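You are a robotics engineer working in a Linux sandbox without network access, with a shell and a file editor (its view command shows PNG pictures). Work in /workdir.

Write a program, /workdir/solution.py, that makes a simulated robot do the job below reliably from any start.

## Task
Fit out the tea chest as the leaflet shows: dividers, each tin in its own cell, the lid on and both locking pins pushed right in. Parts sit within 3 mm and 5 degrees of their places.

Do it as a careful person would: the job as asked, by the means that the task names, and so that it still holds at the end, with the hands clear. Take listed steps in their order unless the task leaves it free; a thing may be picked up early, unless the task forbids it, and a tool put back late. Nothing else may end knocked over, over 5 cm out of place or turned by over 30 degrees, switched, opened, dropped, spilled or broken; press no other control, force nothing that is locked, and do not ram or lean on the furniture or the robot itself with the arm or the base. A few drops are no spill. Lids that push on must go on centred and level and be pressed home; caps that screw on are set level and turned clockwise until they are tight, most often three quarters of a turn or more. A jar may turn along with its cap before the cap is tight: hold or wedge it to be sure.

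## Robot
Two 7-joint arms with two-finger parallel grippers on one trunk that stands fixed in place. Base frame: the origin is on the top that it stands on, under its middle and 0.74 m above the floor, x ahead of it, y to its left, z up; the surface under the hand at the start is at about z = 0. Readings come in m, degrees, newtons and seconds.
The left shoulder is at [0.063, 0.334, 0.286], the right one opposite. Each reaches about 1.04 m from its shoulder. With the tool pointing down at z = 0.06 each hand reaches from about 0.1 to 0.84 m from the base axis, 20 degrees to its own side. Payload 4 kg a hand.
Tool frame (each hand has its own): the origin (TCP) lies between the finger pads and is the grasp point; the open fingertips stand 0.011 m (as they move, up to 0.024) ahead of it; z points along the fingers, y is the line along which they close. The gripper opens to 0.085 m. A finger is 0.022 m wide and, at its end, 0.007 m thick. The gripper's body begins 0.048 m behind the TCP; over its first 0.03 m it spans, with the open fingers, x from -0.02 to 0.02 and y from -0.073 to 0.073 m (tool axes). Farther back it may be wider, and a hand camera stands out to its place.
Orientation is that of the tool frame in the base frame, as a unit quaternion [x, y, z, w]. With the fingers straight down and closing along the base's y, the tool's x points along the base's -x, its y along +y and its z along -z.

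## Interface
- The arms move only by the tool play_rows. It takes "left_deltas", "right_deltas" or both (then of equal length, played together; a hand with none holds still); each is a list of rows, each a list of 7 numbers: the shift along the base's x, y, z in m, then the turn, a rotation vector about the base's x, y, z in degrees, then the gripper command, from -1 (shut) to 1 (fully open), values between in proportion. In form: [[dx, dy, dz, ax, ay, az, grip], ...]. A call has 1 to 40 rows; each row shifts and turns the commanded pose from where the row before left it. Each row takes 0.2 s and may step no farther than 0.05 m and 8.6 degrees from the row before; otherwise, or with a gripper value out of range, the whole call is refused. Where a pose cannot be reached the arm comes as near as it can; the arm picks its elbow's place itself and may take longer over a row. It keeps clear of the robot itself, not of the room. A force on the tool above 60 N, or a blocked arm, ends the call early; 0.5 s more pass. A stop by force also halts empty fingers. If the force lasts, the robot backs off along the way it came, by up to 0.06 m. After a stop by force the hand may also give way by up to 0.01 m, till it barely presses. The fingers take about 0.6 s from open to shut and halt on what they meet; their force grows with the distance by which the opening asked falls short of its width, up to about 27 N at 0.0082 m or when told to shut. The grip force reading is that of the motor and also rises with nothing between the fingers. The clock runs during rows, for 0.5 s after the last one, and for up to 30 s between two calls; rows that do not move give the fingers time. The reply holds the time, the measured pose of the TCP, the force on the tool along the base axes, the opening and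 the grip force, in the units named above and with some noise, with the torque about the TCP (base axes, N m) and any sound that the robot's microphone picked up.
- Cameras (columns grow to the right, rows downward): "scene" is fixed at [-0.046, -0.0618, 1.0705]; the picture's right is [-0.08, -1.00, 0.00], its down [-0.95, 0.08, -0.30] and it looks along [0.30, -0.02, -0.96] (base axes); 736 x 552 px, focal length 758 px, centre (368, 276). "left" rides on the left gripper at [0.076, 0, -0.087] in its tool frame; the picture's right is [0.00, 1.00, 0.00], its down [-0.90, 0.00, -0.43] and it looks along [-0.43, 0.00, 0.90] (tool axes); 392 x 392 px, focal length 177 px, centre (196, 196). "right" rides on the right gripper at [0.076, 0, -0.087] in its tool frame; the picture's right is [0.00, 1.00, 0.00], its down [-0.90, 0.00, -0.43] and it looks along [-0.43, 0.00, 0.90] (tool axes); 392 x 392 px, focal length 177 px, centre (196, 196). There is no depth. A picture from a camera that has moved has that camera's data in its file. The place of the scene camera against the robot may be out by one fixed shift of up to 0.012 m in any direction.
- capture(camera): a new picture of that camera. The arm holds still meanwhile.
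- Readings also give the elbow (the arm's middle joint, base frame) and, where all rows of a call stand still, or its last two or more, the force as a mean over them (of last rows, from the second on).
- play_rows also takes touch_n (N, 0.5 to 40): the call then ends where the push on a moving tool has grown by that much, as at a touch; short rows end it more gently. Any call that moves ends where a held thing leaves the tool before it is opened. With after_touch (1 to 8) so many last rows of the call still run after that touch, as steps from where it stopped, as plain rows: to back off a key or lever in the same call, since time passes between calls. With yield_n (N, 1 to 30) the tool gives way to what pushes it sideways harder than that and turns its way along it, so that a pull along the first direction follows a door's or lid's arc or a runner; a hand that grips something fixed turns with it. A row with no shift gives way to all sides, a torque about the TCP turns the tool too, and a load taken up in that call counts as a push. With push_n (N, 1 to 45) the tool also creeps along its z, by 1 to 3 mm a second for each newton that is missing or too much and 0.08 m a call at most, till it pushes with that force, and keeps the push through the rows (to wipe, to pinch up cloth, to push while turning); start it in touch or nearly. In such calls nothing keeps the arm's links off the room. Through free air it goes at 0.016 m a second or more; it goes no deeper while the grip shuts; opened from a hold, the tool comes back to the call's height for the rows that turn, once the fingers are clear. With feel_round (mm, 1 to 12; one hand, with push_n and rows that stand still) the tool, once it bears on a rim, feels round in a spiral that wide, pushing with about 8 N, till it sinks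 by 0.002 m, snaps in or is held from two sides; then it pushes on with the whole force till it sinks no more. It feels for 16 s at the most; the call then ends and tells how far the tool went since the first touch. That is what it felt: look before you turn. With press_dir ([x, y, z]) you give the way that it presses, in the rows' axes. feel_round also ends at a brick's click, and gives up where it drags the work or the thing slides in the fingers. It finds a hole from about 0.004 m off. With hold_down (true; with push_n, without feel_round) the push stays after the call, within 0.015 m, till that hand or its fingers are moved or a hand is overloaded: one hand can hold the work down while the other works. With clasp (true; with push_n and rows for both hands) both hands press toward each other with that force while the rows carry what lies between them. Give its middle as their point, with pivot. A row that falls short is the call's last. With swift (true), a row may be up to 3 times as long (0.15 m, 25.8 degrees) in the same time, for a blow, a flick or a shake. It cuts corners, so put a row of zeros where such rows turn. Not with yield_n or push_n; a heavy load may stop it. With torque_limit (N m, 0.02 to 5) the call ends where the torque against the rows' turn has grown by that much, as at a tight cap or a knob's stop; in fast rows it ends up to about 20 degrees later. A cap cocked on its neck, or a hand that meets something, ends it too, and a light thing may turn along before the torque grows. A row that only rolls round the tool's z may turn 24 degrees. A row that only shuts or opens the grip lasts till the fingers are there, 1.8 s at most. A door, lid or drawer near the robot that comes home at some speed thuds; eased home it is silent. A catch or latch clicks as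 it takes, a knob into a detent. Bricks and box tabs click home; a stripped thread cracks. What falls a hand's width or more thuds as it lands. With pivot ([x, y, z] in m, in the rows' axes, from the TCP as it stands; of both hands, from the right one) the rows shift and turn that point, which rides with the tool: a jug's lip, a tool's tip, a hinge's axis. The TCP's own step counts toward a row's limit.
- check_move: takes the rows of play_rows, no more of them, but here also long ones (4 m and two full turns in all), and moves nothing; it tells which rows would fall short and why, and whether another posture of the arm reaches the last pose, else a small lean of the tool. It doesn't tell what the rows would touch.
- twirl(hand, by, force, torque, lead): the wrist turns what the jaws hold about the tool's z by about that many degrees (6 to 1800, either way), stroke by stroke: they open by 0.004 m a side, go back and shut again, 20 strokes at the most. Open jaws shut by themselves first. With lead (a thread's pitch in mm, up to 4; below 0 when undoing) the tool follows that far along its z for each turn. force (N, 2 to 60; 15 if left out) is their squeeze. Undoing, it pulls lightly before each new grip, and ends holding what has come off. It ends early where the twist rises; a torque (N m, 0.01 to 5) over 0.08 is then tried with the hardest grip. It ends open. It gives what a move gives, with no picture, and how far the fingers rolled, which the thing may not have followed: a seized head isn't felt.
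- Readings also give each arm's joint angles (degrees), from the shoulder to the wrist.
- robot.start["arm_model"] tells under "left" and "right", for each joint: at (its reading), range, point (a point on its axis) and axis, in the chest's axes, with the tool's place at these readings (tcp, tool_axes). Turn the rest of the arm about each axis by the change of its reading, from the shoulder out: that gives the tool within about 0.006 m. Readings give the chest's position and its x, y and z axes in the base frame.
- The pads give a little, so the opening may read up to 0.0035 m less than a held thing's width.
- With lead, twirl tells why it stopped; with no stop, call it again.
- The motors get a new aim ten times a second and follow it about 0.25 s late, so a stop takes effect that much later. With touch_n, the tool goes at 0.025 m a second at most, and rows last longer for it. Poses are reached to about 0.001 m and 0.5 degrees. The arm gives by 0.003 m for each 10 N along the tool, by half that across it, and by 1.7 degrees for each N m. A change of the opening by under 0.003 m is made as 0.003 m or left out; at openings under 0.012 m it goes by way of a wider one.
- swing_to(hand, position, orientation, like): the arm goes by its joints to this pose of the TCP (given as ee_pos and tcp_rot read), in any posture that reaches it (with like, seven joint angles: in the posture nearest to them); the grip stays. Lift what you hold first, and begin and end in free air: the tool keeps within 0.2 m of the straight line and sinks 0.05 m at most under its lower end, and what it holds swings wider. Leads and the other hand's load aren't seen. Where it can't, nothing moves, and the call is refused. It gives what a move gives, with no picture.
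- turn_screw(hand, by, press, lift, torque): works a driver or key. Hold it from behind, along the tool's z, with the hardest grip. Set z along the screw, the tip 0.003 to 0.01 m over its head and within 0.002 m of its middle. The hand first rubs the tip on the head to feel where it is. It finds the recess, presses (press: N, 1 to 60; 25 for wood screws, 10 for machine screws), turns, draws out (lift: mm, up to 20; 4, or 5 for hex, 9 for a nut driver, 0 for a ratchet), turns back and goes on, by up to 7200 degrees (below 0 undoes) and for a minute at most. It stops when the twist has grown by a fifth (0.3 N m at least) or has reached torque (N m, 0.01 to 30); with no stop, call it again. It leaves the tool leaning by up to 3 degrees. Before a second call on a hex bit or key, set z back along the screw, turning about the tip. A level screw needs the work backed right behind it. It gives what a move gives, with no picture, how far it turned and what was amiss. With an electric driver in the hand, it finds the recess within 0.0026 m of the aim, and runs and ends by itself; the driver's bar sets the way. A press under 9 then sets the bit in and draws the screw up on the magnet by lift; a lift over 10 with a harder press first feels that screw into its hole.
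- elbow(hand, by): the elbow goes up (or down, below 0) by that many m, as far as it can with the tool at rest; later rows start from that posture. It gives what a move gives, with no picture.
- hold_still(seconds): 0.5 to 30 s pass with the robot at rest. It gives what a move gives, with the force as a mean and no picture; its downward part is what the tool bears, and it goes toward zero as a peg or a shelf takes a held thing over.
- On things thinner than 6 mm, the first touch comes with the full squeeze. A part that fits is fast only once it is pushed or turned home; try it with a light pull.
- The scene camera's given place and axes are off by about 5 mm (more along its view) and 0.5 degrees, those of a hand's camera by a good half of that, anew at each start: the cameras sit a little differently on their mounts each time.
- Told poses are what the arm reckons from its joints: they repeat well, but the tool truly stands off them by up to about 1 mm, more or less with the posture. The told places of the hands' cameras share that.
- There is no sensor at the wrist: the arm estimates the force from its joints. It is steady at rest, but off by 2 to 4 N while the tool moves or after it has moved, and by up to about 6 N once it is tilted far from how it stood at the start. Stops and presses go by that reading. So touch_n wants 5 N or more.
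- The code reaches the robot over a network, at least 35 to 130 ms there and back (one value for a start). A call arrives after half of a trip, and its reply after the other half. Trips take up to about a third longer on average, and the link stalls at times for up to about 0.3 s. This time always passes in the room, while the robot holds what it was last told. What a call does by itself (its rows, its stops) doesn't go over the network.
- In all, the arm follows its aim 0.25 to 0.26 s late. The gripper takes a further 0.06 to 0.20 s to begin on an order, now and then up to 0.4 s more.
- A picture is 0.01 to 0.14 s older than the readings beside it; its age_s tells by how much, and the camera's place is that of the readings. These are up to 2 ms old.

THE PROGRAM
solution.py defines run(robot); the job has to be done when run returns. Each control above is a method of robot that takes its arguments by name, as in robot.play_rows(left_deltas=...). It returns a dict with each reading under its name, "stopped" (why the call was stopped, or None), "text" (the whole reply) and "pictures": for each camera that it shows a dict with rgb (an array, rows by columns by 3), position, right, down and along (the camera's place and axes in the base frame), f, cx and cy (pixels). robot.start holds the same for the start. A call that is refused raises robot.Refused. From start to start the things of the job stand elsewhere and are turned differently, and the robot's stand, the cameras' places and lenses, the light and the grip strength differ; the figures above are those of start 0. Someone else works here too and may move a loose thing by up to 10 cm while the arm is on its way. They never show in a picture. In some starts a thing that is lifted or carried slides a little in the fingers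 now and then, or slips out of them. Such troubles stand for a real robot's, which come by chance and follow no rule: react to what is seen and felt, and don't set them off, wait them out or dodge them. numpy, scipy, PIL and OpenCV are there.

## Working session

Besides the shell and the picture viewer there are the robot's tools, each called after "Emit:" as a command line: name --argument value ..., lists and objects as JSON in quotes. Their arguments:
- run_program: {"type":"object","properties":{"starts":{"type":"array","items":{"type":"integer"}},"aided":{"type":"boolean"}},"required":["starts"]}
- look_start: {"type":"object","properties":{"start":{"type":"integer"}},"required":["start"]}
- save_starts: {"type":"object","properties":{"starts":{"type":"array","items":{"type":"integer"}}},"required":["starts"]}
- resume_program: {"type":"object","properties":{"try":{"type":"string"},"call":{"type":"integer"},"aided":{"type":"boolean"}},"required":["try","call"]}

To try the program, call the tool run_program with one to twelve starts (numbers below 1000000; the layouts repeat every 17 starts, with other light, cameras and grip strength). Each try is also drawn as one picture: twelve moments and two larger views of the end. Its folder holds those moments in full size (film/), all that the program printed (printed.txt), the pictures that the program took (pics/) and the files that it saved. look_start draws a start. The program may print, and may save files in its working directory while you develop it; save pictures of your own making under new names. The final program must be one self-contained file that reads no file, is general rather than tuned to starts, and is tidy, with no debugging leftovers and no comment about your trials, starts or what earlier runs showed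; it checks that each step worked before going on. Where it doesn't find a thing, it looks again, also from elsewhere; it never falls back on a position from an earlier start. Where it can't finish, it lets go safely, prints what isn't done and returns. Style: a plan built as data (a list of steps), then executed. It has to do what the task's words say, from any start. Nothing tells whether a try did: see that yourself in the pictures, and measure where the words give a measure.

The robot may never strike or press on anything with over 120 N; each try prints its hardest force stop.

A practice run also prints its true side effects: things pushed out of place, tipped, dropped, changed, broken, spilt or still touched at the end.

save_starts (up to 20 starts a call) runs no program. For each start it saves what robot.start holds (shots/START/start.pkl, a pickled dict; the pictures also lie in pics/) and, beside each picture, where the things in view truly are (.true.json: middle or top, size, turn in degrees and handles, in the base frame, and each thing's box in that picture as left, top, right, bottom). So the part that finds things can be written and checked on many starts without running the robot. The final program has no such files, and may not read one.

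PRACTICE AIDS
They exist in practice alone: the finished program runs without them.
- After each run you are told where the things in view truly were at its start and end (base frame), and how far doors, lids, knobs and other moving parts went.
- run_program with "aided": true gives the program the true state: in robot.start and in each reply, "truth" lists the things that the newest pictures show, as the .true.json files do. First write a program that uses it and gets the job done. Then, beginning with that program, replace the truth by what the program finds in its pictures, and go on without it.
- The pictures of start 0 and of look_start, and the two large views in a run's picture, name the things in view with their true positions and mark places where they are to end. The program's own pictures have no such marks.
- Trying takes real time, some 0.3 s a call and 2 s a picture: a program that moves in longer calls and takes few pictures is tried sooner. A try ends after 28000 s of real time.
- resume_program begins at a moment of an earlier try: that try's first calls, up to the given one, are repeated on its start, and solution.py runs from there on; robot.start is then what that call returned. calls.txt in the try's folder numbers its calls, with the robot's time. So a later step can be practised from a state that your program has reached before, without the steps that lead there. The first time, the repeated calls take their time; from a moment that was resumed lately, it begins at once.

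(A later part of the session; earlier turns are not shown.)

```bash
cd /workdir; wc -l src/*.py; ls tmp | head -80
```

```text
    27 src/a_head.py
   149 src/b_geom.py
    57 src/c_hand.py
   139 src/d1_shapes.py
   389 src/d2_vision.py
    83 src/e_kin.py
   223 src/f_arm.py
   148 src/g_parts.py
   424 src/h_bench.py
   345 src/i_choose.py
   387 src/j_fit.py
  2371 total
a.png
b.png
c.png
c1.py
c2.py
cal.pkl
cals.pkl
col.py
dev.py
e1.py
e2.py
e3.py
e4.py
e5.py
ed.py
ev.py
exp1.py
fit0.py
fit1.py
fit2.py
fit3.py
geo.py
leaf.py
log.sh
m0.png
m12.png
m16.png
m4.png
m8.png
mk.sh
mksnap.py
mont.py
o1.txt
o2.txt
o25.txt
o70.txt
o_004_start0.png
o_005_start1.png
o_005_start10.png
o_005_start13.png
o_005_start16.png
o_005_start2.png
o_005_start4.png
o_005_start6.png
o_005_start8.png
off.py
p1.py
p2.py
p3.py
p4.py
pics.py
q1.py
q2.py
q3.py
q4.py
q5.py
q6.py
rec.py
s1.py
s2.py
sheet.py
snap.pkl
span.sh
t1.py
t10.py
t11.py
t12.py
t2.py
t3.py
t4.py
t5.py
t6.py
t7.py
t8.py
t8b.py
t8c.py
t9.py
tab.py
u1.py
u2.py
```

```bash
cd /workdir; cat src/j_fit.py
```

```text
# ---------------------------------------------------------------- taking, fitting and checking

ATTEMPTS = 18
IN_HAND = np.array([5 * MM, 0.3 * MM, 5 * MM, 0.004, 0.1, 0.005])
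ON_THE_KNOB = np.array([4 * MM, 1 * MM, 4 * MM, 0.02, 0.06, 0.06])
SLIDES = twist([(x, 0, z, 0, angle, 0) for x, z, angle in product((0, -0.006, 0.006), (0, 0.008), (0, -0.15, 0.15))])
TOUCH = 7
HOME = 2.6 * MM


class Fitter:
    """Brings parts to their places, one at a time."""

    def __init__(self, bench):
        self.bench = bench
        self.troubles = (Setback, bench.robot.Refused)
        self.failed, self.presses = [], 0

    def reach(self, arm, track):
        """Swings to the first pose of a track, in a posture that can follow the rest."""
        q, cost = arm.postures(track[None], self.bench.walls(arm))
        if not (np.isfinite(cost[0]) and self.bench.travel(arm, arm.chain.settle(q[0], track[0])[0])):
            raise Setback(f"the {arm.name} arm finds no way there")

    # ---- taking and letting go

    def grasp(self, part, move, views):
        """Comes to a part, takes a last look and shuts the fingers on it."""
        bench, arm, grip = self.bench, move.arm, move.grip
        arm.set_gap(move.opening)
        track = pick_track(part, part.T, grip, move.opening)
        self.reach(arm, track)
        arm.go(track[1], touch_n=TOUCH + 3)
        view = bench.capture(arm)
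        if not bench.bears_out(view, part, if_hidden=True):
            raise Setback("it is no longer where it was")
        bench.measure(part, views + [view])
        _, near, goal, _ = pick_track(part, part.T, grip, move.opening)
        arm.go(near)
        if grip.by_feel:
            self.feel_down(part, move, goal)
        else:
            arm.go(goal, touch_n=TOUCH + 2)
        # Fingers that miss reach farther the more they shut, so near the table they shut in two steps.
        for gap in (grip.width - 9 * MM, 0) if grip.by_feel and grip.width > 0.022 else (0,):
            arm.set_gap(gap)
            found = arm.gap
            if not max(-grip.give, gap + 2 * MM - grip.width) < found - grip.width < 0.45 * grip.give:
                arm.set_gap(max(move.opening, found + 4 * MM))
                raise Setback(f"the fingers shut to {found / MM:.1f} mm on it")
        # The fingers centre the part and square it up.
        off = untwist(inv(part.T @ grip.T) @ arm.T) * (1, 0, 1, 0, 1, 0)
        self.hold(part, arm, inv(grip.T @ twist(off)))

    def feel_down(self, part, move, goal):
        """Feels for what a part lies on, and holds the fingertips so that they just clear that as they shut."""
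        arm, grip = move.arm, move.grip
        arm.go(raised(goal, 6 * MM), touch_n=TOUCH)
        touched = arm.shift(-15 * MM * EZ, step=2 * MM, touch_n=TOUCH - 1)
        ground = lowest(arm.T, hand_balls(arm.gap))
        too_high = ground - lowest(goal, hand_balls(grip.width))
        by_touch = part.kind is LOCKING_PIN and move.home
        if too_high > 3.5 * MM or by_touch and not touched:
            raise Setback("the fingertips did not find what it lies on")
        if by_touch:
            tips = apply(arm.T, fingertip(arm.gap) * EZ)[2]
            cradled = MAT_TOP + 4.5 * MM < tips < MAT_TOP + 9 * MM
            part.believe(levelled(part.T, tips + PIN_OVER_CRADLE * MM if cradled else ground + PIN_RADIUS * MM))
        least = ground + 0.9 * MM - lowest(arm.T, hand_balls(grip.width))
        arm.shift(max(least, (part.T @ grip.T - arm.T)[2, 3] - (4 if touched else 2) * MM) * EZ)

    def hold(self, part, arm, held):
        part.carrier, part.local = arm, held
        arm.load, arm.least_gap = load_balls(part, held), arm.gap - max(2.5 * MM, 0.2 * arm.gap)
        self.bench.lifted.add(part.colour)

    def drag(self, part, move):
        """Sets the shut fingertips on a part and slides it to the move's target."""
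        arm, shift = move.arm, (move.target - part.T)[:3, 3]
        track = drag_track(part.T @ move.grip.T, shift)
        self.bench.park(self.bench.other(arm))
        arm.set_gap(0)
        self.reach(arm, track)
        arm.go(raised(track[1], 0.025), touch_n=TOUCH)
        if arm.shift(-0.04 * EZ, step=3 * MM, touch_n=TOUCH - 1):
            for stretch in (0 * shift, shift):
                arm.shift(stretch, step=4 * MM, push_n=TOUCH + 1, press_dir=[0, 0, -1])
            part.believe(move.target)
        arm.shift(0.012 * EZ, step=5 * MM)
        arm.rise()

    def pick(self, part, move, views):
        arm = move.arm
        self.bench.park(self.bench.other(arm))
        self.grasp(part, move, views)
        taken = arm.T
        if arm.shift(0.025 * EZ, step=5 * MM, touch_n=18):
            arm.move(taken, step=5 * MM)
            self.let_go(part, arm, EZ)
            raise Setback("it does not come free")
        arm.move(to_cruise(taken, arm.balls(), 0.06))

    def hand_over(self, part, move):
        """Holds a part out to the other hand, and lets go once that has it."""
        giver = move.arm
        self.reach(giver, backing(move.target @ inv(part.local)))
        self.grasp(part, move.onward, self.inspect(part, giver, park=False))
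        giver.load = None
        giver.set_gap(move.opening)
        giver.move(backing(giver.T)[1])
        self.bench.park(giver)

    def let_go(self, part, arm, out):
        """Opens the fingers a little and takes the hand away."""
        arm.load = None
        part.believe(part.T)
        arm.set_gap(arm.gap + LET_GO)
        arm.shift(0.012 * out, step=5 * MM)
        arm.rise()

    def put_down(self, part, arm, target):
        """Stands the held part on the table."""
        track = place_track(part, part.local, arm.gap, target, False)
        self.reach(arm, track)
        arm.go(track[1], touch_n=TOUCH + 3)
        arm.shift(-(part.kind.stroke + 8 * MM) * EZ, step=5 * MM, touch_n=TOUCH + 1)
        self.let_go(part, arm, EZ)

    # ---- fitting

    def inspect(self, part, arm, park=True):
        """Measures how the part sits in the fingers; the other hand's camera sees it from the side."""
        bench, other = self.bench, self.bench.other(arm)
        views = [bench.capture(arm)]
        costs = np.minimum(*(degrees_from(s * arm.T[:3, 1] + 0.6 * EZ) for s in (1, -1))) / 20
        side = bench.look(other, part.middle, 0.17 + 0.7 * part.shape.girth, costs, part)
        if park:
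            bench.park(other)
        arm.shift(np.zeros(3))
        if not side:
            return views
        prior = prior_along(part.local[:3, :3], ON_THE_KNOB if part.kind is THE_LID else IN_HAND)
        sights = bench.sights(part, views + [side])
        still = fit(part.shape, part.T, sights, POLISH, prior)[0]
        slid = fit(part.shape, arm.T @ SLIDES @ part.local, sights, ((8, 18), (6, 12)) + POLISH, prior)[0]
        found = slid if weight(slid) > 1.15 * weight(still) else still
        if found.support > 0.2:
            self.hold(part, arm, inv(arm.T) @ found.T)
            if part.kind.way_up and part.kind.way_up(found.T, sights) < -0.1:
                self.hold(part, arm, part.local @ pose(R=turn(EX, 180)))
                raise Setback("it is the other way up")
        return views + [side]

    def insert(self, part, move):
        """Carries the held part to the chest and slides it home; if it catches, looks again and sways it in."""
        bench, arm, kind = self.bench, move.arm, part.kind

        def track():
            return place_track(part, part.local, arm.gap, bench.chest.T @ move.target, True)

        def get_ready():
            ready = track()[1]
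            if np.linalg.norm((ready - arm.T)[:2, 3]) > 4 * MM:
                arm.go(raised(ready, max(0, arm.T[2, 3] - ready[2, 3])), touch_n=TOUCH + 3)
            arm.go(ready, touch_n=TOUCH + 3)

        self.reach(arm, track())
        views = [bench.capture(arm)]
        bench.follow_chest(views)
        get_ready()
        for strokes, sway in enumerate(kind.sways):
            views += [bench.capture(arm)] if strokes < kind.blind_strokes else self.inspect(part, arm)
            bench.follow_chest(views)
            get_ready()
            views, start = [], arm.T
            out = way_out(part, bench.chest.T @ move.target, True)
            if self.stroke(part, move, out, sway):
                self.let_go(part, arm, out)
                part.believe(bench.chest.T @ move.target)
                return
            arm.shift(out * ((start - arm.T)[:3, 3] @ out), step=5 * MM)
        raise Setback("it does not go in")

    def stroke(self, part, move, out, sway):
        """Pushes the held part toward its place, gently at first and firmly once inside. True if it got there.

        The chest stands loose, so a part that catches from the side would shove it along unfelt.
        """
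        bench, arm, kind = self.bench, move.arm, part.kind

        def left():
            return (part.T - bench.chest.T @ move.target)[:3, 3] @ out

        def reached(stop):
            if out[2] < 0.5:
                bench.follow_chest([bench.capture(arm)])
            return left() < max(stop + 2.5 * MM, kind.inside + move.drop)

        if sway:
            arm.shift(-out * (left() - kind.mouth[0]), step=2 * MM, touch_n=TOUCH)
            for stop in kind.mouth[1:]:
                arm.shift(-out * (left() - stop), step=0.18 * MM, sway=sway, touch_n=TOUCH + 2)
                if not reached(stop):
                    return False
        stop = move.drop or -2.5 * MM
        if arm.shift(-out * (left() - stop), step=kind.stroke / 15, touch_n=TOUCH) and left() < kind.stroke / 2:
            arm.shift(-out * (max(left() - stop, 0) + 1.5 * MM), step=kind.stroke / 30, touch_n=kind.firm)
        return reached(stop)

    def press(self, part, shortfall):
        """Pushes a part that stands proud of its place the rest of the way, with shut fingers."""
        bench, kind = self.bench, part.kind
        target = bench.chest.T @ part.place
        out = way_out(part, target, True)
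        options = []
        for arm, yaw in product(bench.arms, (0, 180)):
            goal = target @ pose(np.multiply(kind.push_point, MM) + fingertip(0) * EZ, downward(yaw))
            ready = pose(out * (shortfall + 8 * MM)) @ goal
            track = np.array([to_cruise(ready, hand_balls(0), 0.03), ready, goal])
            clear = room_for(ready, hand_balls(0), bench.things(part)) > 0
            options.append((arm.postures(track[None], bench.walls(arm, parked=True))[1][0] + 9 * (not clear), arm, track))
        _, arm, track = min(options, key=lambda option: option[0])
        bench.park(bench.other(arm))
        arm.set_gap(0)
        self.reach(arm, track)
        arm.go(track[1], touch_n=TOUCH + 3)
        arm.shift(track[2][:3, 3] - track[1][:3, 3] - 3 * MM * out, step=1.2 * MM, touch_n=kind.firm + 4)
        arm.shift(0.012 * out, step=5 * MM)
        arm.rise()
        part.believe(target)
        return arm

    # ---- checking

    def shortfall(self, part, views):
        """How far the part stands out of its place, or None if the views do not show it there."""
        bench, kind = self.bench, part.kind
        target = nearest(bench.chest.T @ part.place @ part.shape.symmetries, part.T)
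        offset = apply(inv(target), part.T[:3, 3])
        along = kind.way_out * (offset @ kind.way_out)
        if np.linalg.norm(offset - along) > 0.01 or apart(target, part.T)[1] > 25:
            return None
        sights = bench.sights(part, views)
        found = fit(part.shape, target @ pose(along), sights, POLISH, kind.seated_freedom)[0]
        corners = part.shape.hull[:, :3]
        errors = apply(inv(target) @ found.T, corners) - corners
        proud = errors @ kind.way_out
        aside = np.linalg.norm(errors - np.outer(proud, kind.way_out), axis=1).mean()
        if bench.merit(part, found, sights) < 0.15 or aside > 4.5 * MM or proud.max() > 0.6 * kind.stroke:
            return None
        if kind.way_up and kind.way_up(found.T, sights) < 0:
            return None
        if proud.max() < HOME:
            part.believe(target, bench.chest)
        else:
            part.believe(found.T)
        return proud.max()

    def confirm(self, part, arm=None):
        """Sees from two sides whether the part is home; an arm that has just left it gives the first view."""
        bench, middle = self.bench, part.middle
        arms = [arm, bench.other(arm)] if arm else bench.by_distance(middle)
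        views = [bench.capture(arm)] if arm else []
        sideways = np.minimum(*(degrees_from(s * part.T[:3, 1] + 1.2 * EZ) for s in (1, -1))) / 25
        while len(views) < 2:
            views.append(bench.look_with_either(arms, middle, 0.18, unlike(views, middle) + sideways, part))
            if not views[-1]:
                raise Setback("neither camera can get a view of it")
        if part is not bench.lid:
            bench.follow_chest(views)
        part.believe(part.T)
        self.shortfall(part, views)
        return part.carrier is bench.chest

    # ---- attempts

    def carry(self, part, move, views):
        """Takes a part and brings it to the move's target. Returns the move that ended it."""
        tried = move.arm, part.T @ move.grip.T
        try:
            self.pick(part, move, views)
            if move.onward:
                self.hand_over(part, move)
                move = move.onward
            if move.home:
                self.insert(part, move)
            else:
                self.put_down(part, move.arm, move.target)
            return move
        except self.troubles:
            self.failed.append(tried)
            self.recover(part)
            raise

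    def recover(self, part):
        """Leaves the hands empty and clear; what one still holds goes back to the table."""
        bench, holder = self.bench, part.carrier
        for arm in bench.arms:
            if (arm is not holder or arm.load is None) and np.linalg.norm(arm.T[:3, 3] - part.middle) < 0.15:
                arm.load = None
                arm.set_gap(max(arm.opening, arm.gap + LET_GO * (arm.opening == 0)))
                arm.shift(-0.03 * arm.T[:3, 2], touch_n=TOUCH + 3)
                arm.rise()
        if holder in bench.arms and holder.load is not None:
            with suppress(*self.troubles):
                bench.park(bench.other(holder))
                holder.rise()
                refuge = Chooser(bench, part).refuge()
                if refuge is not None:
                    self.put_down(part, holder, refuge)
            with suppress(Slipped):
                if holder.load is not None:
                    holder.shift(-lowest(holder.T, holder.balls()) * EZ, step=5 * MM, touch_n=TOUCH + 1)
                    self.let_go(part, holder, EZ)
        if part.carrier in bench.arms:
            part.believe(raised(part.T, -lowest(part.T, part.shape.hull)))

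    def make_room(self, part):
        """Looks over the table again and sets aside a loose neighbour that hems the part in."""
        bench, located = self.bench, part.T
        bench.survey()
        part.believe(located)
        if Chooser(bench, part, self.failed).choose():
            return
        surface = apply(part.T, part.shape.hull[:, :3])
        gaps = {other: least_distance(other.boxes, surface).min() for other in bench.parts
                if other is not part and other.carrier is None}
        for other in sorted((other for other in gaps if gaps[other] < 0.04), key=gaps.get):
            views = bench.locate(other)
            move = Chooser(bench, other).upright_aside()
            if move:
                self.carry(other, move, views)
                return
        raise Setback("no grip reaches it")

    def attempt(self, part):
        """One go at a part, from a fresh look at it. True if it is then home."""
        bench = self.bench
        if part.carrier is bench.chest and self.confirm(part):
            return True
        views = bench.locate(part)
        shortfall = self.shortfall(part, views)
        if part.carrier is bench.chest:
            return True
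        if shortfall is not None and self.presses < 3:
            self.presses += 1
            return self.confirm(part, self.press(part, shortfall))
        move = Chooser(bench, part, self.failed).choose() or Chooser(bench, part, self.failed, 3 * MM).choose()
        if not move:
            self.make_room(part)
            return False
        if not move.opening:
            self.failed.append((move.arm, part.T @ move.grip.T))
            self.drag(part, move)
            return False
        move = self.carry(part, move, views)
        return move.home and self.confirm(part, move.arm)

    def fit_in(self, part):
        """Brings a part to its place; if it was put there before, sees that it still is. True if it is home."""
        self.failed, self.presses = [], 0
        for _ in range(ATTEMPTS):
            try:
                if self.attempt(part):
                    return True
            except self.troubles as trouble:
                print(f"{part.name}: {trouble}")
        return False


def run(robot):
    bench = Bench(robot)
    fitter = Fitter(bench)
    to_do = bench.parts + [part for part in bench.parts if part.name in LOOK_AGAIN]
    try:
        bench.take_stock()
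        while to_do and fitter.fit_in(to_do[0]):
            to_do.pop(0)
    except fitter.troubles as trouble:
        print(f"Stopped: {trouble}")
    for arm in bench.arms:
        with suppress(*fitter.troubles):
            bench.park(arm)
    names = dict.fromkeys(part.name for part in to_do)
    print("Not done: " + ", ".join(names) if names else "The tea chest is fitted out.")
```

```bash
cd /workdir; cat src/a_head.py src/b_geom.py src/c_hand.py src/g_parts.py
```

```text
"""Fits out the tea chest: four dividers, nine tins, the lid and two locking pins.

All places come from the hand cameras. One arm works while the other is parked overhead.
Lengths are in metres and angles in degrees unless a name or comment says otherwise.
"""
from collections import namedtuple
from contextlib import suppress
from copy import copy
from functools import lru_cache
from itertools import islice, product
from typing import Callable, NamedTuple

import cv2
import numpy as np
from scipy.linalg import block_diag
from scipy.sparse import csr_matrix
from scipy.sparse.csgraph import dijkstra
from scipy.spatial.transform import Rotation

MM = 0.001
EX, EY, EZ = np.eye(3)
CORNERS = np.array(list(product((-1, 1), repeat=3)))
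HANDS = ("left", "right")


class Setback(Exception):
    """An attempt went wrong in a way that a fresh look and another attempt may mend."""


# ---------------------------------------------------------------- geometry

def unit(v):
    v = np.asarray(v, float)
    return v / (np.linalg.norm(v, axis=-1, keepdims=True) + 1e-12)


def turn(axis, degrees):
    return Rotation.from_rotvec(unit(axis) * np.radians(degrees)).as_matrix()


def aimed(z):
    """A rotation that turns the z axis into this direction."""
    return Rotation.align_vectors([unit(z)], [EZ])[0].as_matrix()


def pose(p=(0, 0, 0), R=np.eye(3)):
    p, R = np.asarray(p, float), np.asarray(R, float)
    T = np.zeros(np.broadcast_shapes(p.shape[:-1], R.shape[:-2]) + (4, 4))
    T[..., :3, :3], T[..., :3, 3], T[..., 3, 3] = R, p, 1
    return T


def inv(T):
    Rt = np.swapaxes(T[..., :3, :3], -1, -2)
    return pose(-(Rt @ T[..., :3, 3:])[..., 0], Rt)


def apply(T, points):
    """Points moved by one pose, or by each pose of a stack."""
    shift = T[..., None, :3, 3] if np.ndim(points) > 1 else T[..., :3, 3]
    return np.asarray(points, float) @ np.swapaxes(T[..., :3, :3], -1, -2) + shift


def twist(x):
    """The pose made of a shift x[:3] and a rotation vector x[3:] in radians."""
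    x = np.array(x, float)
    return pose(x[..., :3], Rotation.from_rotvec(x[..., 3:]).as_matrix())


def untwist(T):
    return np.concatenate([T[..., :3, 3], Rotation.from_matrix(T[..., :3, :3]).as_rotvec()], -1)


def apart(A, B):
    """The distance and the angle between two poses."""
    x = untwist(inv(A) @ B)
    return np.linalg.norm(x[..., :3], axis=-1), np.degrees(np.linalg.norm(x[..., 3:], axis=-1))


def raised(T, height):
    return pose(np.multiply.outer(height, EZ)) @ T


def tilt(T):
    """How far the fingers at a tool pose point away from straight down."""
    return np.degrees(np.arccos(np.clip(-T[..., 2, 2], -1, 1)))


def nearest(poses, T):
    """Of some poses, the one that is turned most like T."""
    return poses[apart(T, poses)[1].argmin()]


def heading(T):
    return np.degrees(np.arctan2(T[1, 0], T[0, 0]))


def levelled(T, z):
    return pose([T[0, 3], T[1, 3], z], turn(EZ, heading(T)))


def downward(yaw):
    """The tool's rotation with the fingers straight down."""
    return turn(EZ, yaw) @ np.diag([-1.0, 1.0, -1.0])


Box = namedtuple("Box", "T half radius", defaults=(0.0,))


def block(lo, hi, scale=MM):
    lo, hi = np.multiply(lo, scale), np.multiply(hi, scale)
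    return Box(pose((lo + hi) / 2), np.abs(hi - lo) / 2)


def capsule(a, b, radius):
    axis = np.subtract(b, a)
    return Box(pose(np.add(a, b) / 2, aimed(axis)), EZ * np.linalg.norm(axis) / 2, radius)


def moved(T, boxes):
    return [Box(T @ box.T, box.half, box.radius) for box in boxes]


def distance(box, points):
    d = np.abs((points - box.T[:3, 3]) @ box.T[:3, :3]) - box.half
    outside = np.maximum(d, 0)
    return np.sqrt(np.einsum("...i,...i", outside, outside)) + np.minimum(d.max(-1), 0) - box.radius


def least_distance(boxes, points):
    least = np.full(len(points), np.inf)
    for box in boxes:
        np.minimum(least, distance(box, points), out=least)
    return least


def clearance(centres, radii, boxes, enough=0.04):
    """For each set of balls in centres[..., n, 3], the least room that the boxes leave it."""
    least = np.full(centres.shape[:-2], enough)
    flat = centres.reshape(-1, *centres.shape[-2:])
    lo, hi = flat.min(0), flat.max(0)
    reach = np.linalg.norm(hi - lo, axis=1) / 2 + radii + enough
    for box in boxes:
        near = distance(box, (lo + hi) / 2) < reach
        if near.any():
            least = np.minimum(least, (distance(box, centres[..., near, :]) - radii[near]).min(-1))
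    return least


def hidden(points, eye, boxes, shrink=0.2 * MM):
    """Which points have a box between them and the eye."""
    result = np.zeros(points.shape[:-1], bool)
    for box in boxes:
        start = (points - box.T[:3, 3]) @ box.T[:3, :3]
        ray = (eye - points) @ box.T[:3, :3] + 1e-12
        half = box.half + box.radius - shrink
        a, b = (-half - start) / ray, (half - start) / ray
        enter, leave = np.minimum(a, b).max(-1), np.maximum(a, b).min(-1)
        result |= (leave > np.maximum(enter, 0)) & (enter < 1)
    return result


def lowest(T, balls):
    """The height of the lowest point of a body made of balls, at one pose or at each of a stack."""
    return (T[..., 2, :3] @ balls[:, :3].T - balls[:, 3]).min(-1) + T[..., 2, 3]


def skin(boxes, step):
    """Balls of no radius over the surfaces of the boxes."""
    balls = []
    for box in boxes:
        half = box.half + box.radius
        grid = np.array(list(product(*[np.linspace(-h, h, 2 + int(2 * h / step)) for h in half])))
        grid = apply(box.T, grid[np.isclose(np.abs(grid), half).any(1)])
        balls.append(np.c_[grid, np.zeros(len(grid))])
    return np.vstack(balls)


# ---------------------------------------------------------------- the robot's body

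FULL_GAP = 85 * MM
PALM = [block((-20, -75, -105), (20, 75, -28)), block((40, -45, -175), (103, 45, -80)),
        capsule((0, 0, -0.12), (0, 0, -0.31), 0.046)]
MAST = [capsule((0, 0, 0), (0, 0, 0.06), 0.048), block((-110, -28, 75), (78, 28, 118)),
        capsule((0, 0, 0.1), (-0.15, -0.02, 0.71), 0.025), capsule((-0.12, -0.06, 0.82), (-0.12, 0.04, 0.82), 0.08)]


def fingertip(gap):
    """How far the fingertips stand ahead of the TCP at this opening."""
    link = 56.5 * MM
    return 11 * MM + 0.913 * (np.sqrt(link ** 2 - (gap / 2 - 5 * MM) ** 2) - np.sqrt(link ** 2 - (37.5 * MM) ** 2))


def finger_boxes(gap):
    """Pads and finger backs in the tool frame."""
    y, z = gap / 2 / MM, fingertip(gap) / MM
    return [box for s in (1, -1) for box in (block((-11, s * y, z - 37.5), (11, s * (y + 7), z)),
                                             block((-7.5, s * (y + 7), z - 40), (7.5, s * (y + 14), z - 6)))]


@lru_cache(maxsize=None)
def linkage_balls(gap_mm):
    """Balls (x, y, z, radius) that fill the hand behind its fingers, in the tool frame."""
    y, z, shut = gap_mm / 2, fingertip(gap_mm * MM) / MM, 1 - gap_mm / 85
    knuckle, joint = np.array([y + 7.5, z - 44]), np.array([y + 26, z - 50])
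    crank = np.array([62 + 12 * shut - 17 * shut ** 2, -92 + 24 * shut])
    links = [(knuckle, joint, 4, (-7, 7), 7.5), (joint, crank, 6, (-7, 7), 8),
             (knuckle, (12.7, -83), 7, (-13, 0, 13), 7), ((0, -68), (20, -70), 3, (-5, 5), 17),
             ((0, -95), (25, -95), 2, (-8, 8), 28), ((0, -158), (30, -158), 3, (40, 62), 19)]
    balls = [(x, s * p[0], p[1], r) for a, b, n, xs, r in links
             for p in np.linspace(a, b, n) for x in xs for s in (1, -1)]
    balls += [(0, 0, back, 43) for back in range(-125, -311, -23)]
    balls += [(79, 0, -102, 31), (50, 0, -118, 14)]
    return np.array(balls) * MM


@lru_cache(maxsize=None)
def _hand_balls(gap_mm):
    return np.vstack([skin(finger_boxes(gap_mm * MM), 5.6 * MM), linkage_balls(gap_mm)])


def hand_balls(gap):
    return _hand_balls(int(round(gap / MM)))


def room_for(poses, balls, boxes, enough=0.04):
    """The clearance of a body made of balls at each of the poses."""
    poses = np.asarray(poses)
    if poses.ndim == 2:
        return float(room_for(poses[None], balls, boxes, enough)[0])
    parts = [clearance(apply(poses[i:i + 64], balls[:, :3]), balls[:, 3], boxes, enough)
             for i in range(0, len(poses), 64)]
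    return np.concatenate(parts) if parts else np.zeros(0)


# ---------------------------------------------------------------- the parts and the plan

class Grip(NamedTuple):
    T: np.ndarray  # the tool in the part's frame
    width: float
    cost: float
    by_feel: bool  # the fingertips first feel for what the part lies on
    give: float  # how much less than the width the shut fingers may read


def pinches(tip, closing, approach, width, cost=0.0, by_feel=False, give=3.6):
    """The tool, either way round, with the ends of its pads on both sides of a point. All in mm."""
    place = np.multiply(tip, MM) - approach * fingertip(width * MM)
    return [Grip(pose(place, np.array([np.cross(y, approach), y, approach]).T), width * MM, cost, by_feel, give * MM)
            for y in (closing, -closing)]


def leaning(closing, angle):
    return turn(closing, angle) @ -EZ


def end_grips(x):
    """Grips that leave a divider's middle free: across its edges from either side, and by its faces."""
    across = [pinches(((x + off) * end, 1.3 * side, 0), EZ, side * EY, 40, abs(off) / 20, True, 1.2)
              for off, end, side in product((0, 14, -10), (1, -1), (1, -1))]
    faces = [pinches((x * end, 0, z), EY, leaning(EY, angle), 4.6, 0.5) for end in (1, -1)
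             for z, angles in ((6, range(-60, 61, 30)), (-6, (120, 150, -150, -120))) for angle in angles]
    return [grip for pair in across + faces for grip in pair]


TIN_GRIPS = [grip for closing, width in ((EX, 47), (EY, 37)) for angle in range(-180, 180, 15)
             for height, cost in ((21.5, 0.5), (17.5, 0), (6, 0), (-6, 0), (-17.5, 0.2))
             if abs(angle) < 35 and height > 10 or abs(angle) > 20 and height < 20
             for grip in pinches((0, 0, height), closing, leaning(closing, angle), width, cost)]
TIN_GRIPS += [grip for approach in (turn(EZ, angle) @ EX for angle in range(0, 360, 15))
              for grip in pinches(0 * approach, EZ, approach, 63, 0.5)]
DIVIDER_GRIPS = [grip for angle in range(-45, 46, 15) for height, cost in ((4, 0), (9, 0.5))
                 for grip in pinches((0, 0, height), EY, leaning(EY, angle), 4.6, cost)]
LID_GRIPS = [grip for closing in (turn(EZ, yaw) @ EY for yaw in range(0, 180, 30)) for angle in (0, 15, -15)
             for grip in pinches((0, 0, 54), closing, leaning(closing, angle), 26, abs(angle) / 15)]
PIN_GRIPS = [grip._replace(cost=angle / 10 + 3 * (grip.T[0, 0] < 0)) for angle in (0, 10)
             for grip in pinches((13.5, 0, -2.5), EY, leaning(EY, angle), 12, by_feel=True, give=1.0)]


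class Kind(NamedTuple):
    """How one kind of part is found and fitted. Directions and poses are in its own frame."""
    shape: Shape
    heights: tuple  # at which its middle is sought
    lookalikes: np.ndarray  # poses that a first fit may have mistaken for the right one
    freedom: np.ndarray = LOOSE
    seated_freedom: np.ndarray = LOOSE
    slack: float = 4  # a smaller tilt than this is taken for none
    face: np.ndarray = 0 * EY  # the normal of a face that should not be seen edge-on
    way_up: Callable = None  # from a pose and sights; below zero if the part lies the other way up
    rival: Shape = None  # another part of the same colour
    holder: list = []  # the rack or cradle that it comes in
    racked_height: float = 0.0  # at which it is taken to stand upright unless the pictures clearly speak against it
    grips: list = []
    passing_grips: list = []  # from which the other hand can take it over
    openings: tuple = (18 * MM, 9 * MM)  # how much wider than the part the fingers come to it
    blind_strokes: int = 0  # how many are tried before the other camera measures the part in the fingers
    way_out: np.ndarray = EZ
    stroke: float = 0.06  # from outside its place to home
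    mouth: tuple = (0.05, 0.036)  # how far short of home it may catch, in stages
    sways: tuple = (0, 0, 0.8 * MM, 1.2 * MM, 1.6 * MM)  # through that stretch, stroke by stroke
    inside: float = 0.013  # this near to home it cannot have caught on the way in
    firm: float = 16  # newtons that press it home
    push_point: tuple = (0, 0, 0)  # for the shut fingertips, in mm


QUARTER_TURNS = pose(R=[LEVEL, turn(EZ, 90)])
# A divider may be mistaken for one that is slid along it, swung about one of its long edges, or the other way up.
SLID_OR_SWUNG = np.vstack([pose(np.outer(np.arange(-70, 71, 10) * MM, EX))]
                          + [[pose(z * EZ, turn(EX, angle)) @ pose(-z * EZ) for angle in range(20, 360, 20)]
                             for z in (0.02, -0.02)])
SLID_OR_SWUNG = np.vstack([SLID_OR_SWUNG, SLID_OR_SWUNG @ pose(R=turn(EX, 180))])
SPUN = np.array([pose(x * EX, turn(EZ, yaw)) @ pose(-x * EX) for x in (0.0075, 0.0015) for yaw in range(0, 360, 20)])
THE_CHEST = Kind(CHEST, (0.035,), QUARTER_TURNS, FLAT)
LONG = Kind(LONG_DIVIDER, (0.006, 0.022, 0.04), SLID_OR_SWUNG, slack=1.5, face=EY,
            way_up=lambda T, sights: notches(LONG_SLOTS, T, sights) + 0.1, rival=SHORT_DIVIDER,
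            holder=[block((44 * end, -23, -29), (56 * end, 23, -8)) for end in (1, -1)],
            racked_height=0.029, grips=DIVIDER_GRIPS, passing_grips=end_grips(55), push_point=(0, 0, 20))
SHORT = LONG._replace(shape=SHORT_DIVIDER, rival=LONG_DIVIDER, passing_grips=end_grips(52),
                      way_up=lambda T, sights: notches(SHORT_SLOTS, T, sights) + 0.1)
TEA_TIN = Kind(TIN, (0.025, 0.044, 0.062, 0.071), QUARTER_TURNS,
               way_up=lambda T, sights: lettering(T, sights) + 0.1 * T[2, 2], grips=TIN_GRIPS, blind_strokes=1,
               push_point=(0, 0, TIN_HALF[2]))
THE_LID = Kind(LID, (0.04,), QUARTER_TURNS, slack=2, grips=LID_GRIPS, openings=(26 * MM,), stroke=0.04,
               mouth=(0.02, 0.01), inside=0.006, push_point=(0, 0, KNOB_TOP))
LOCKING_PIN = Kind(PIN, (0.006, 0.018), SPUN, ON_ITS_SIDE, IN_ITS_HOLE, 14,
                   holder=[block((2, -12, -19), (13, 12, -PIN_RADIUS))], racked_height=0.019,
                   grips=PIN_GRIPS, openings=(7 * MM,), blind_strokes=3, way_out=EX, stroke=0.018, mouth=(13.5 * MM, 7.5 * MM, 1.5 * MM),
                   sways=(0.8 * MM, 1.2 * MM, 1.6 * MM), inside=3.5 * MM, firm=10, push_point=(PIN_HEAD + 11, 0, -7))

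Step = namedtuple("Step", "name kind colour place")


def in_chest(x, y, z, yaw):
    """A pose in the chest's frame, from mm: x runs from the brass plate to the back, y to the left."""
    return pose(np.multiply((x, y, z), MM), turn(EZ, yaw))


def tin_step(colour, x, y):
    return Step(f"{colour} tin", TEA_TIN, colour, in_chest(x, y, CHEST_FLOOR + TIN_HALF[2], 90))


# In the leaflet's order. The outer tins of a row go in first, which leaves room for the fingers.
PLAN = [
    Step("back long divider", LONG, "maple", in_chest(22.5, 0, CHEST_FLOOR + 20, 90)),
    Step("front long divider", LONG, "maple", in_chest(-22.5, 0, CHEST_FLOOR + 20, 90)),
    Step("left short divider", SHORT, "maple", in_chest(0, 27.5, CHEST_FLOOR + 20, 0)),
    Step("right short divider", SHORT, "maple", in_chest(0, -27.5, CHEST_FLOOR + 20, 0)),
    tin_step("red", 45, 55), tin_step("yellow", 45, -55), tin_step("blue", 45, 0),
    tin_step("green", 0, 55), tin_step("orange", 0, -55), tin_step("black", 0, 0),
    tin_step("purple", -45, 55), tin_step("pink", -45, -55), tin_step("white", -45, 0),
    Step("lid", THE_LID, "walnut", in_chest(0, 0, LID_SEAT, 0)),
    Step("left pin", LOCKING_PIN, "ivory", in_chest(0, LID_HALF[1], LID_SEAT + HOLE_HEIGHT, 90)),
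    Step("right pin", LOCKING_PIN, "ivory", in_chest(0, -LID_HALF[1], LID_SEAT + HOLE_HEIGHT, -90)),
]
# The pins fit loosely, so work on one may shake the other out.
LOOK_AGAIN = ["left pin", "right pin"]


class Part:
    """A thing of the job and where it is believed to be: on the table, in a hand or in the chest."""

    def __init__(self, step):
        self.name, self.kind, self.colour, self.place = step
        self.shape = self.kind.shape
        self.carrier, self.local = None, None
        self.decoys = []  # places at which it was sought in vain

    @property
    def T(self):
        return self.local if self.carrier is None else self.carrier.T @ self.local

    @property
    def middle(self):
        return apply(self.T, self.shape.middle)

    @property
    def boxes(self):
        return [] if self.local is None else moved(self.T, self.shape.solids)

    def believe(self, T, carrier=None):
        self.carrier, self.local = carrier, T if carrier is None else inv(carrier.T) @ T
```

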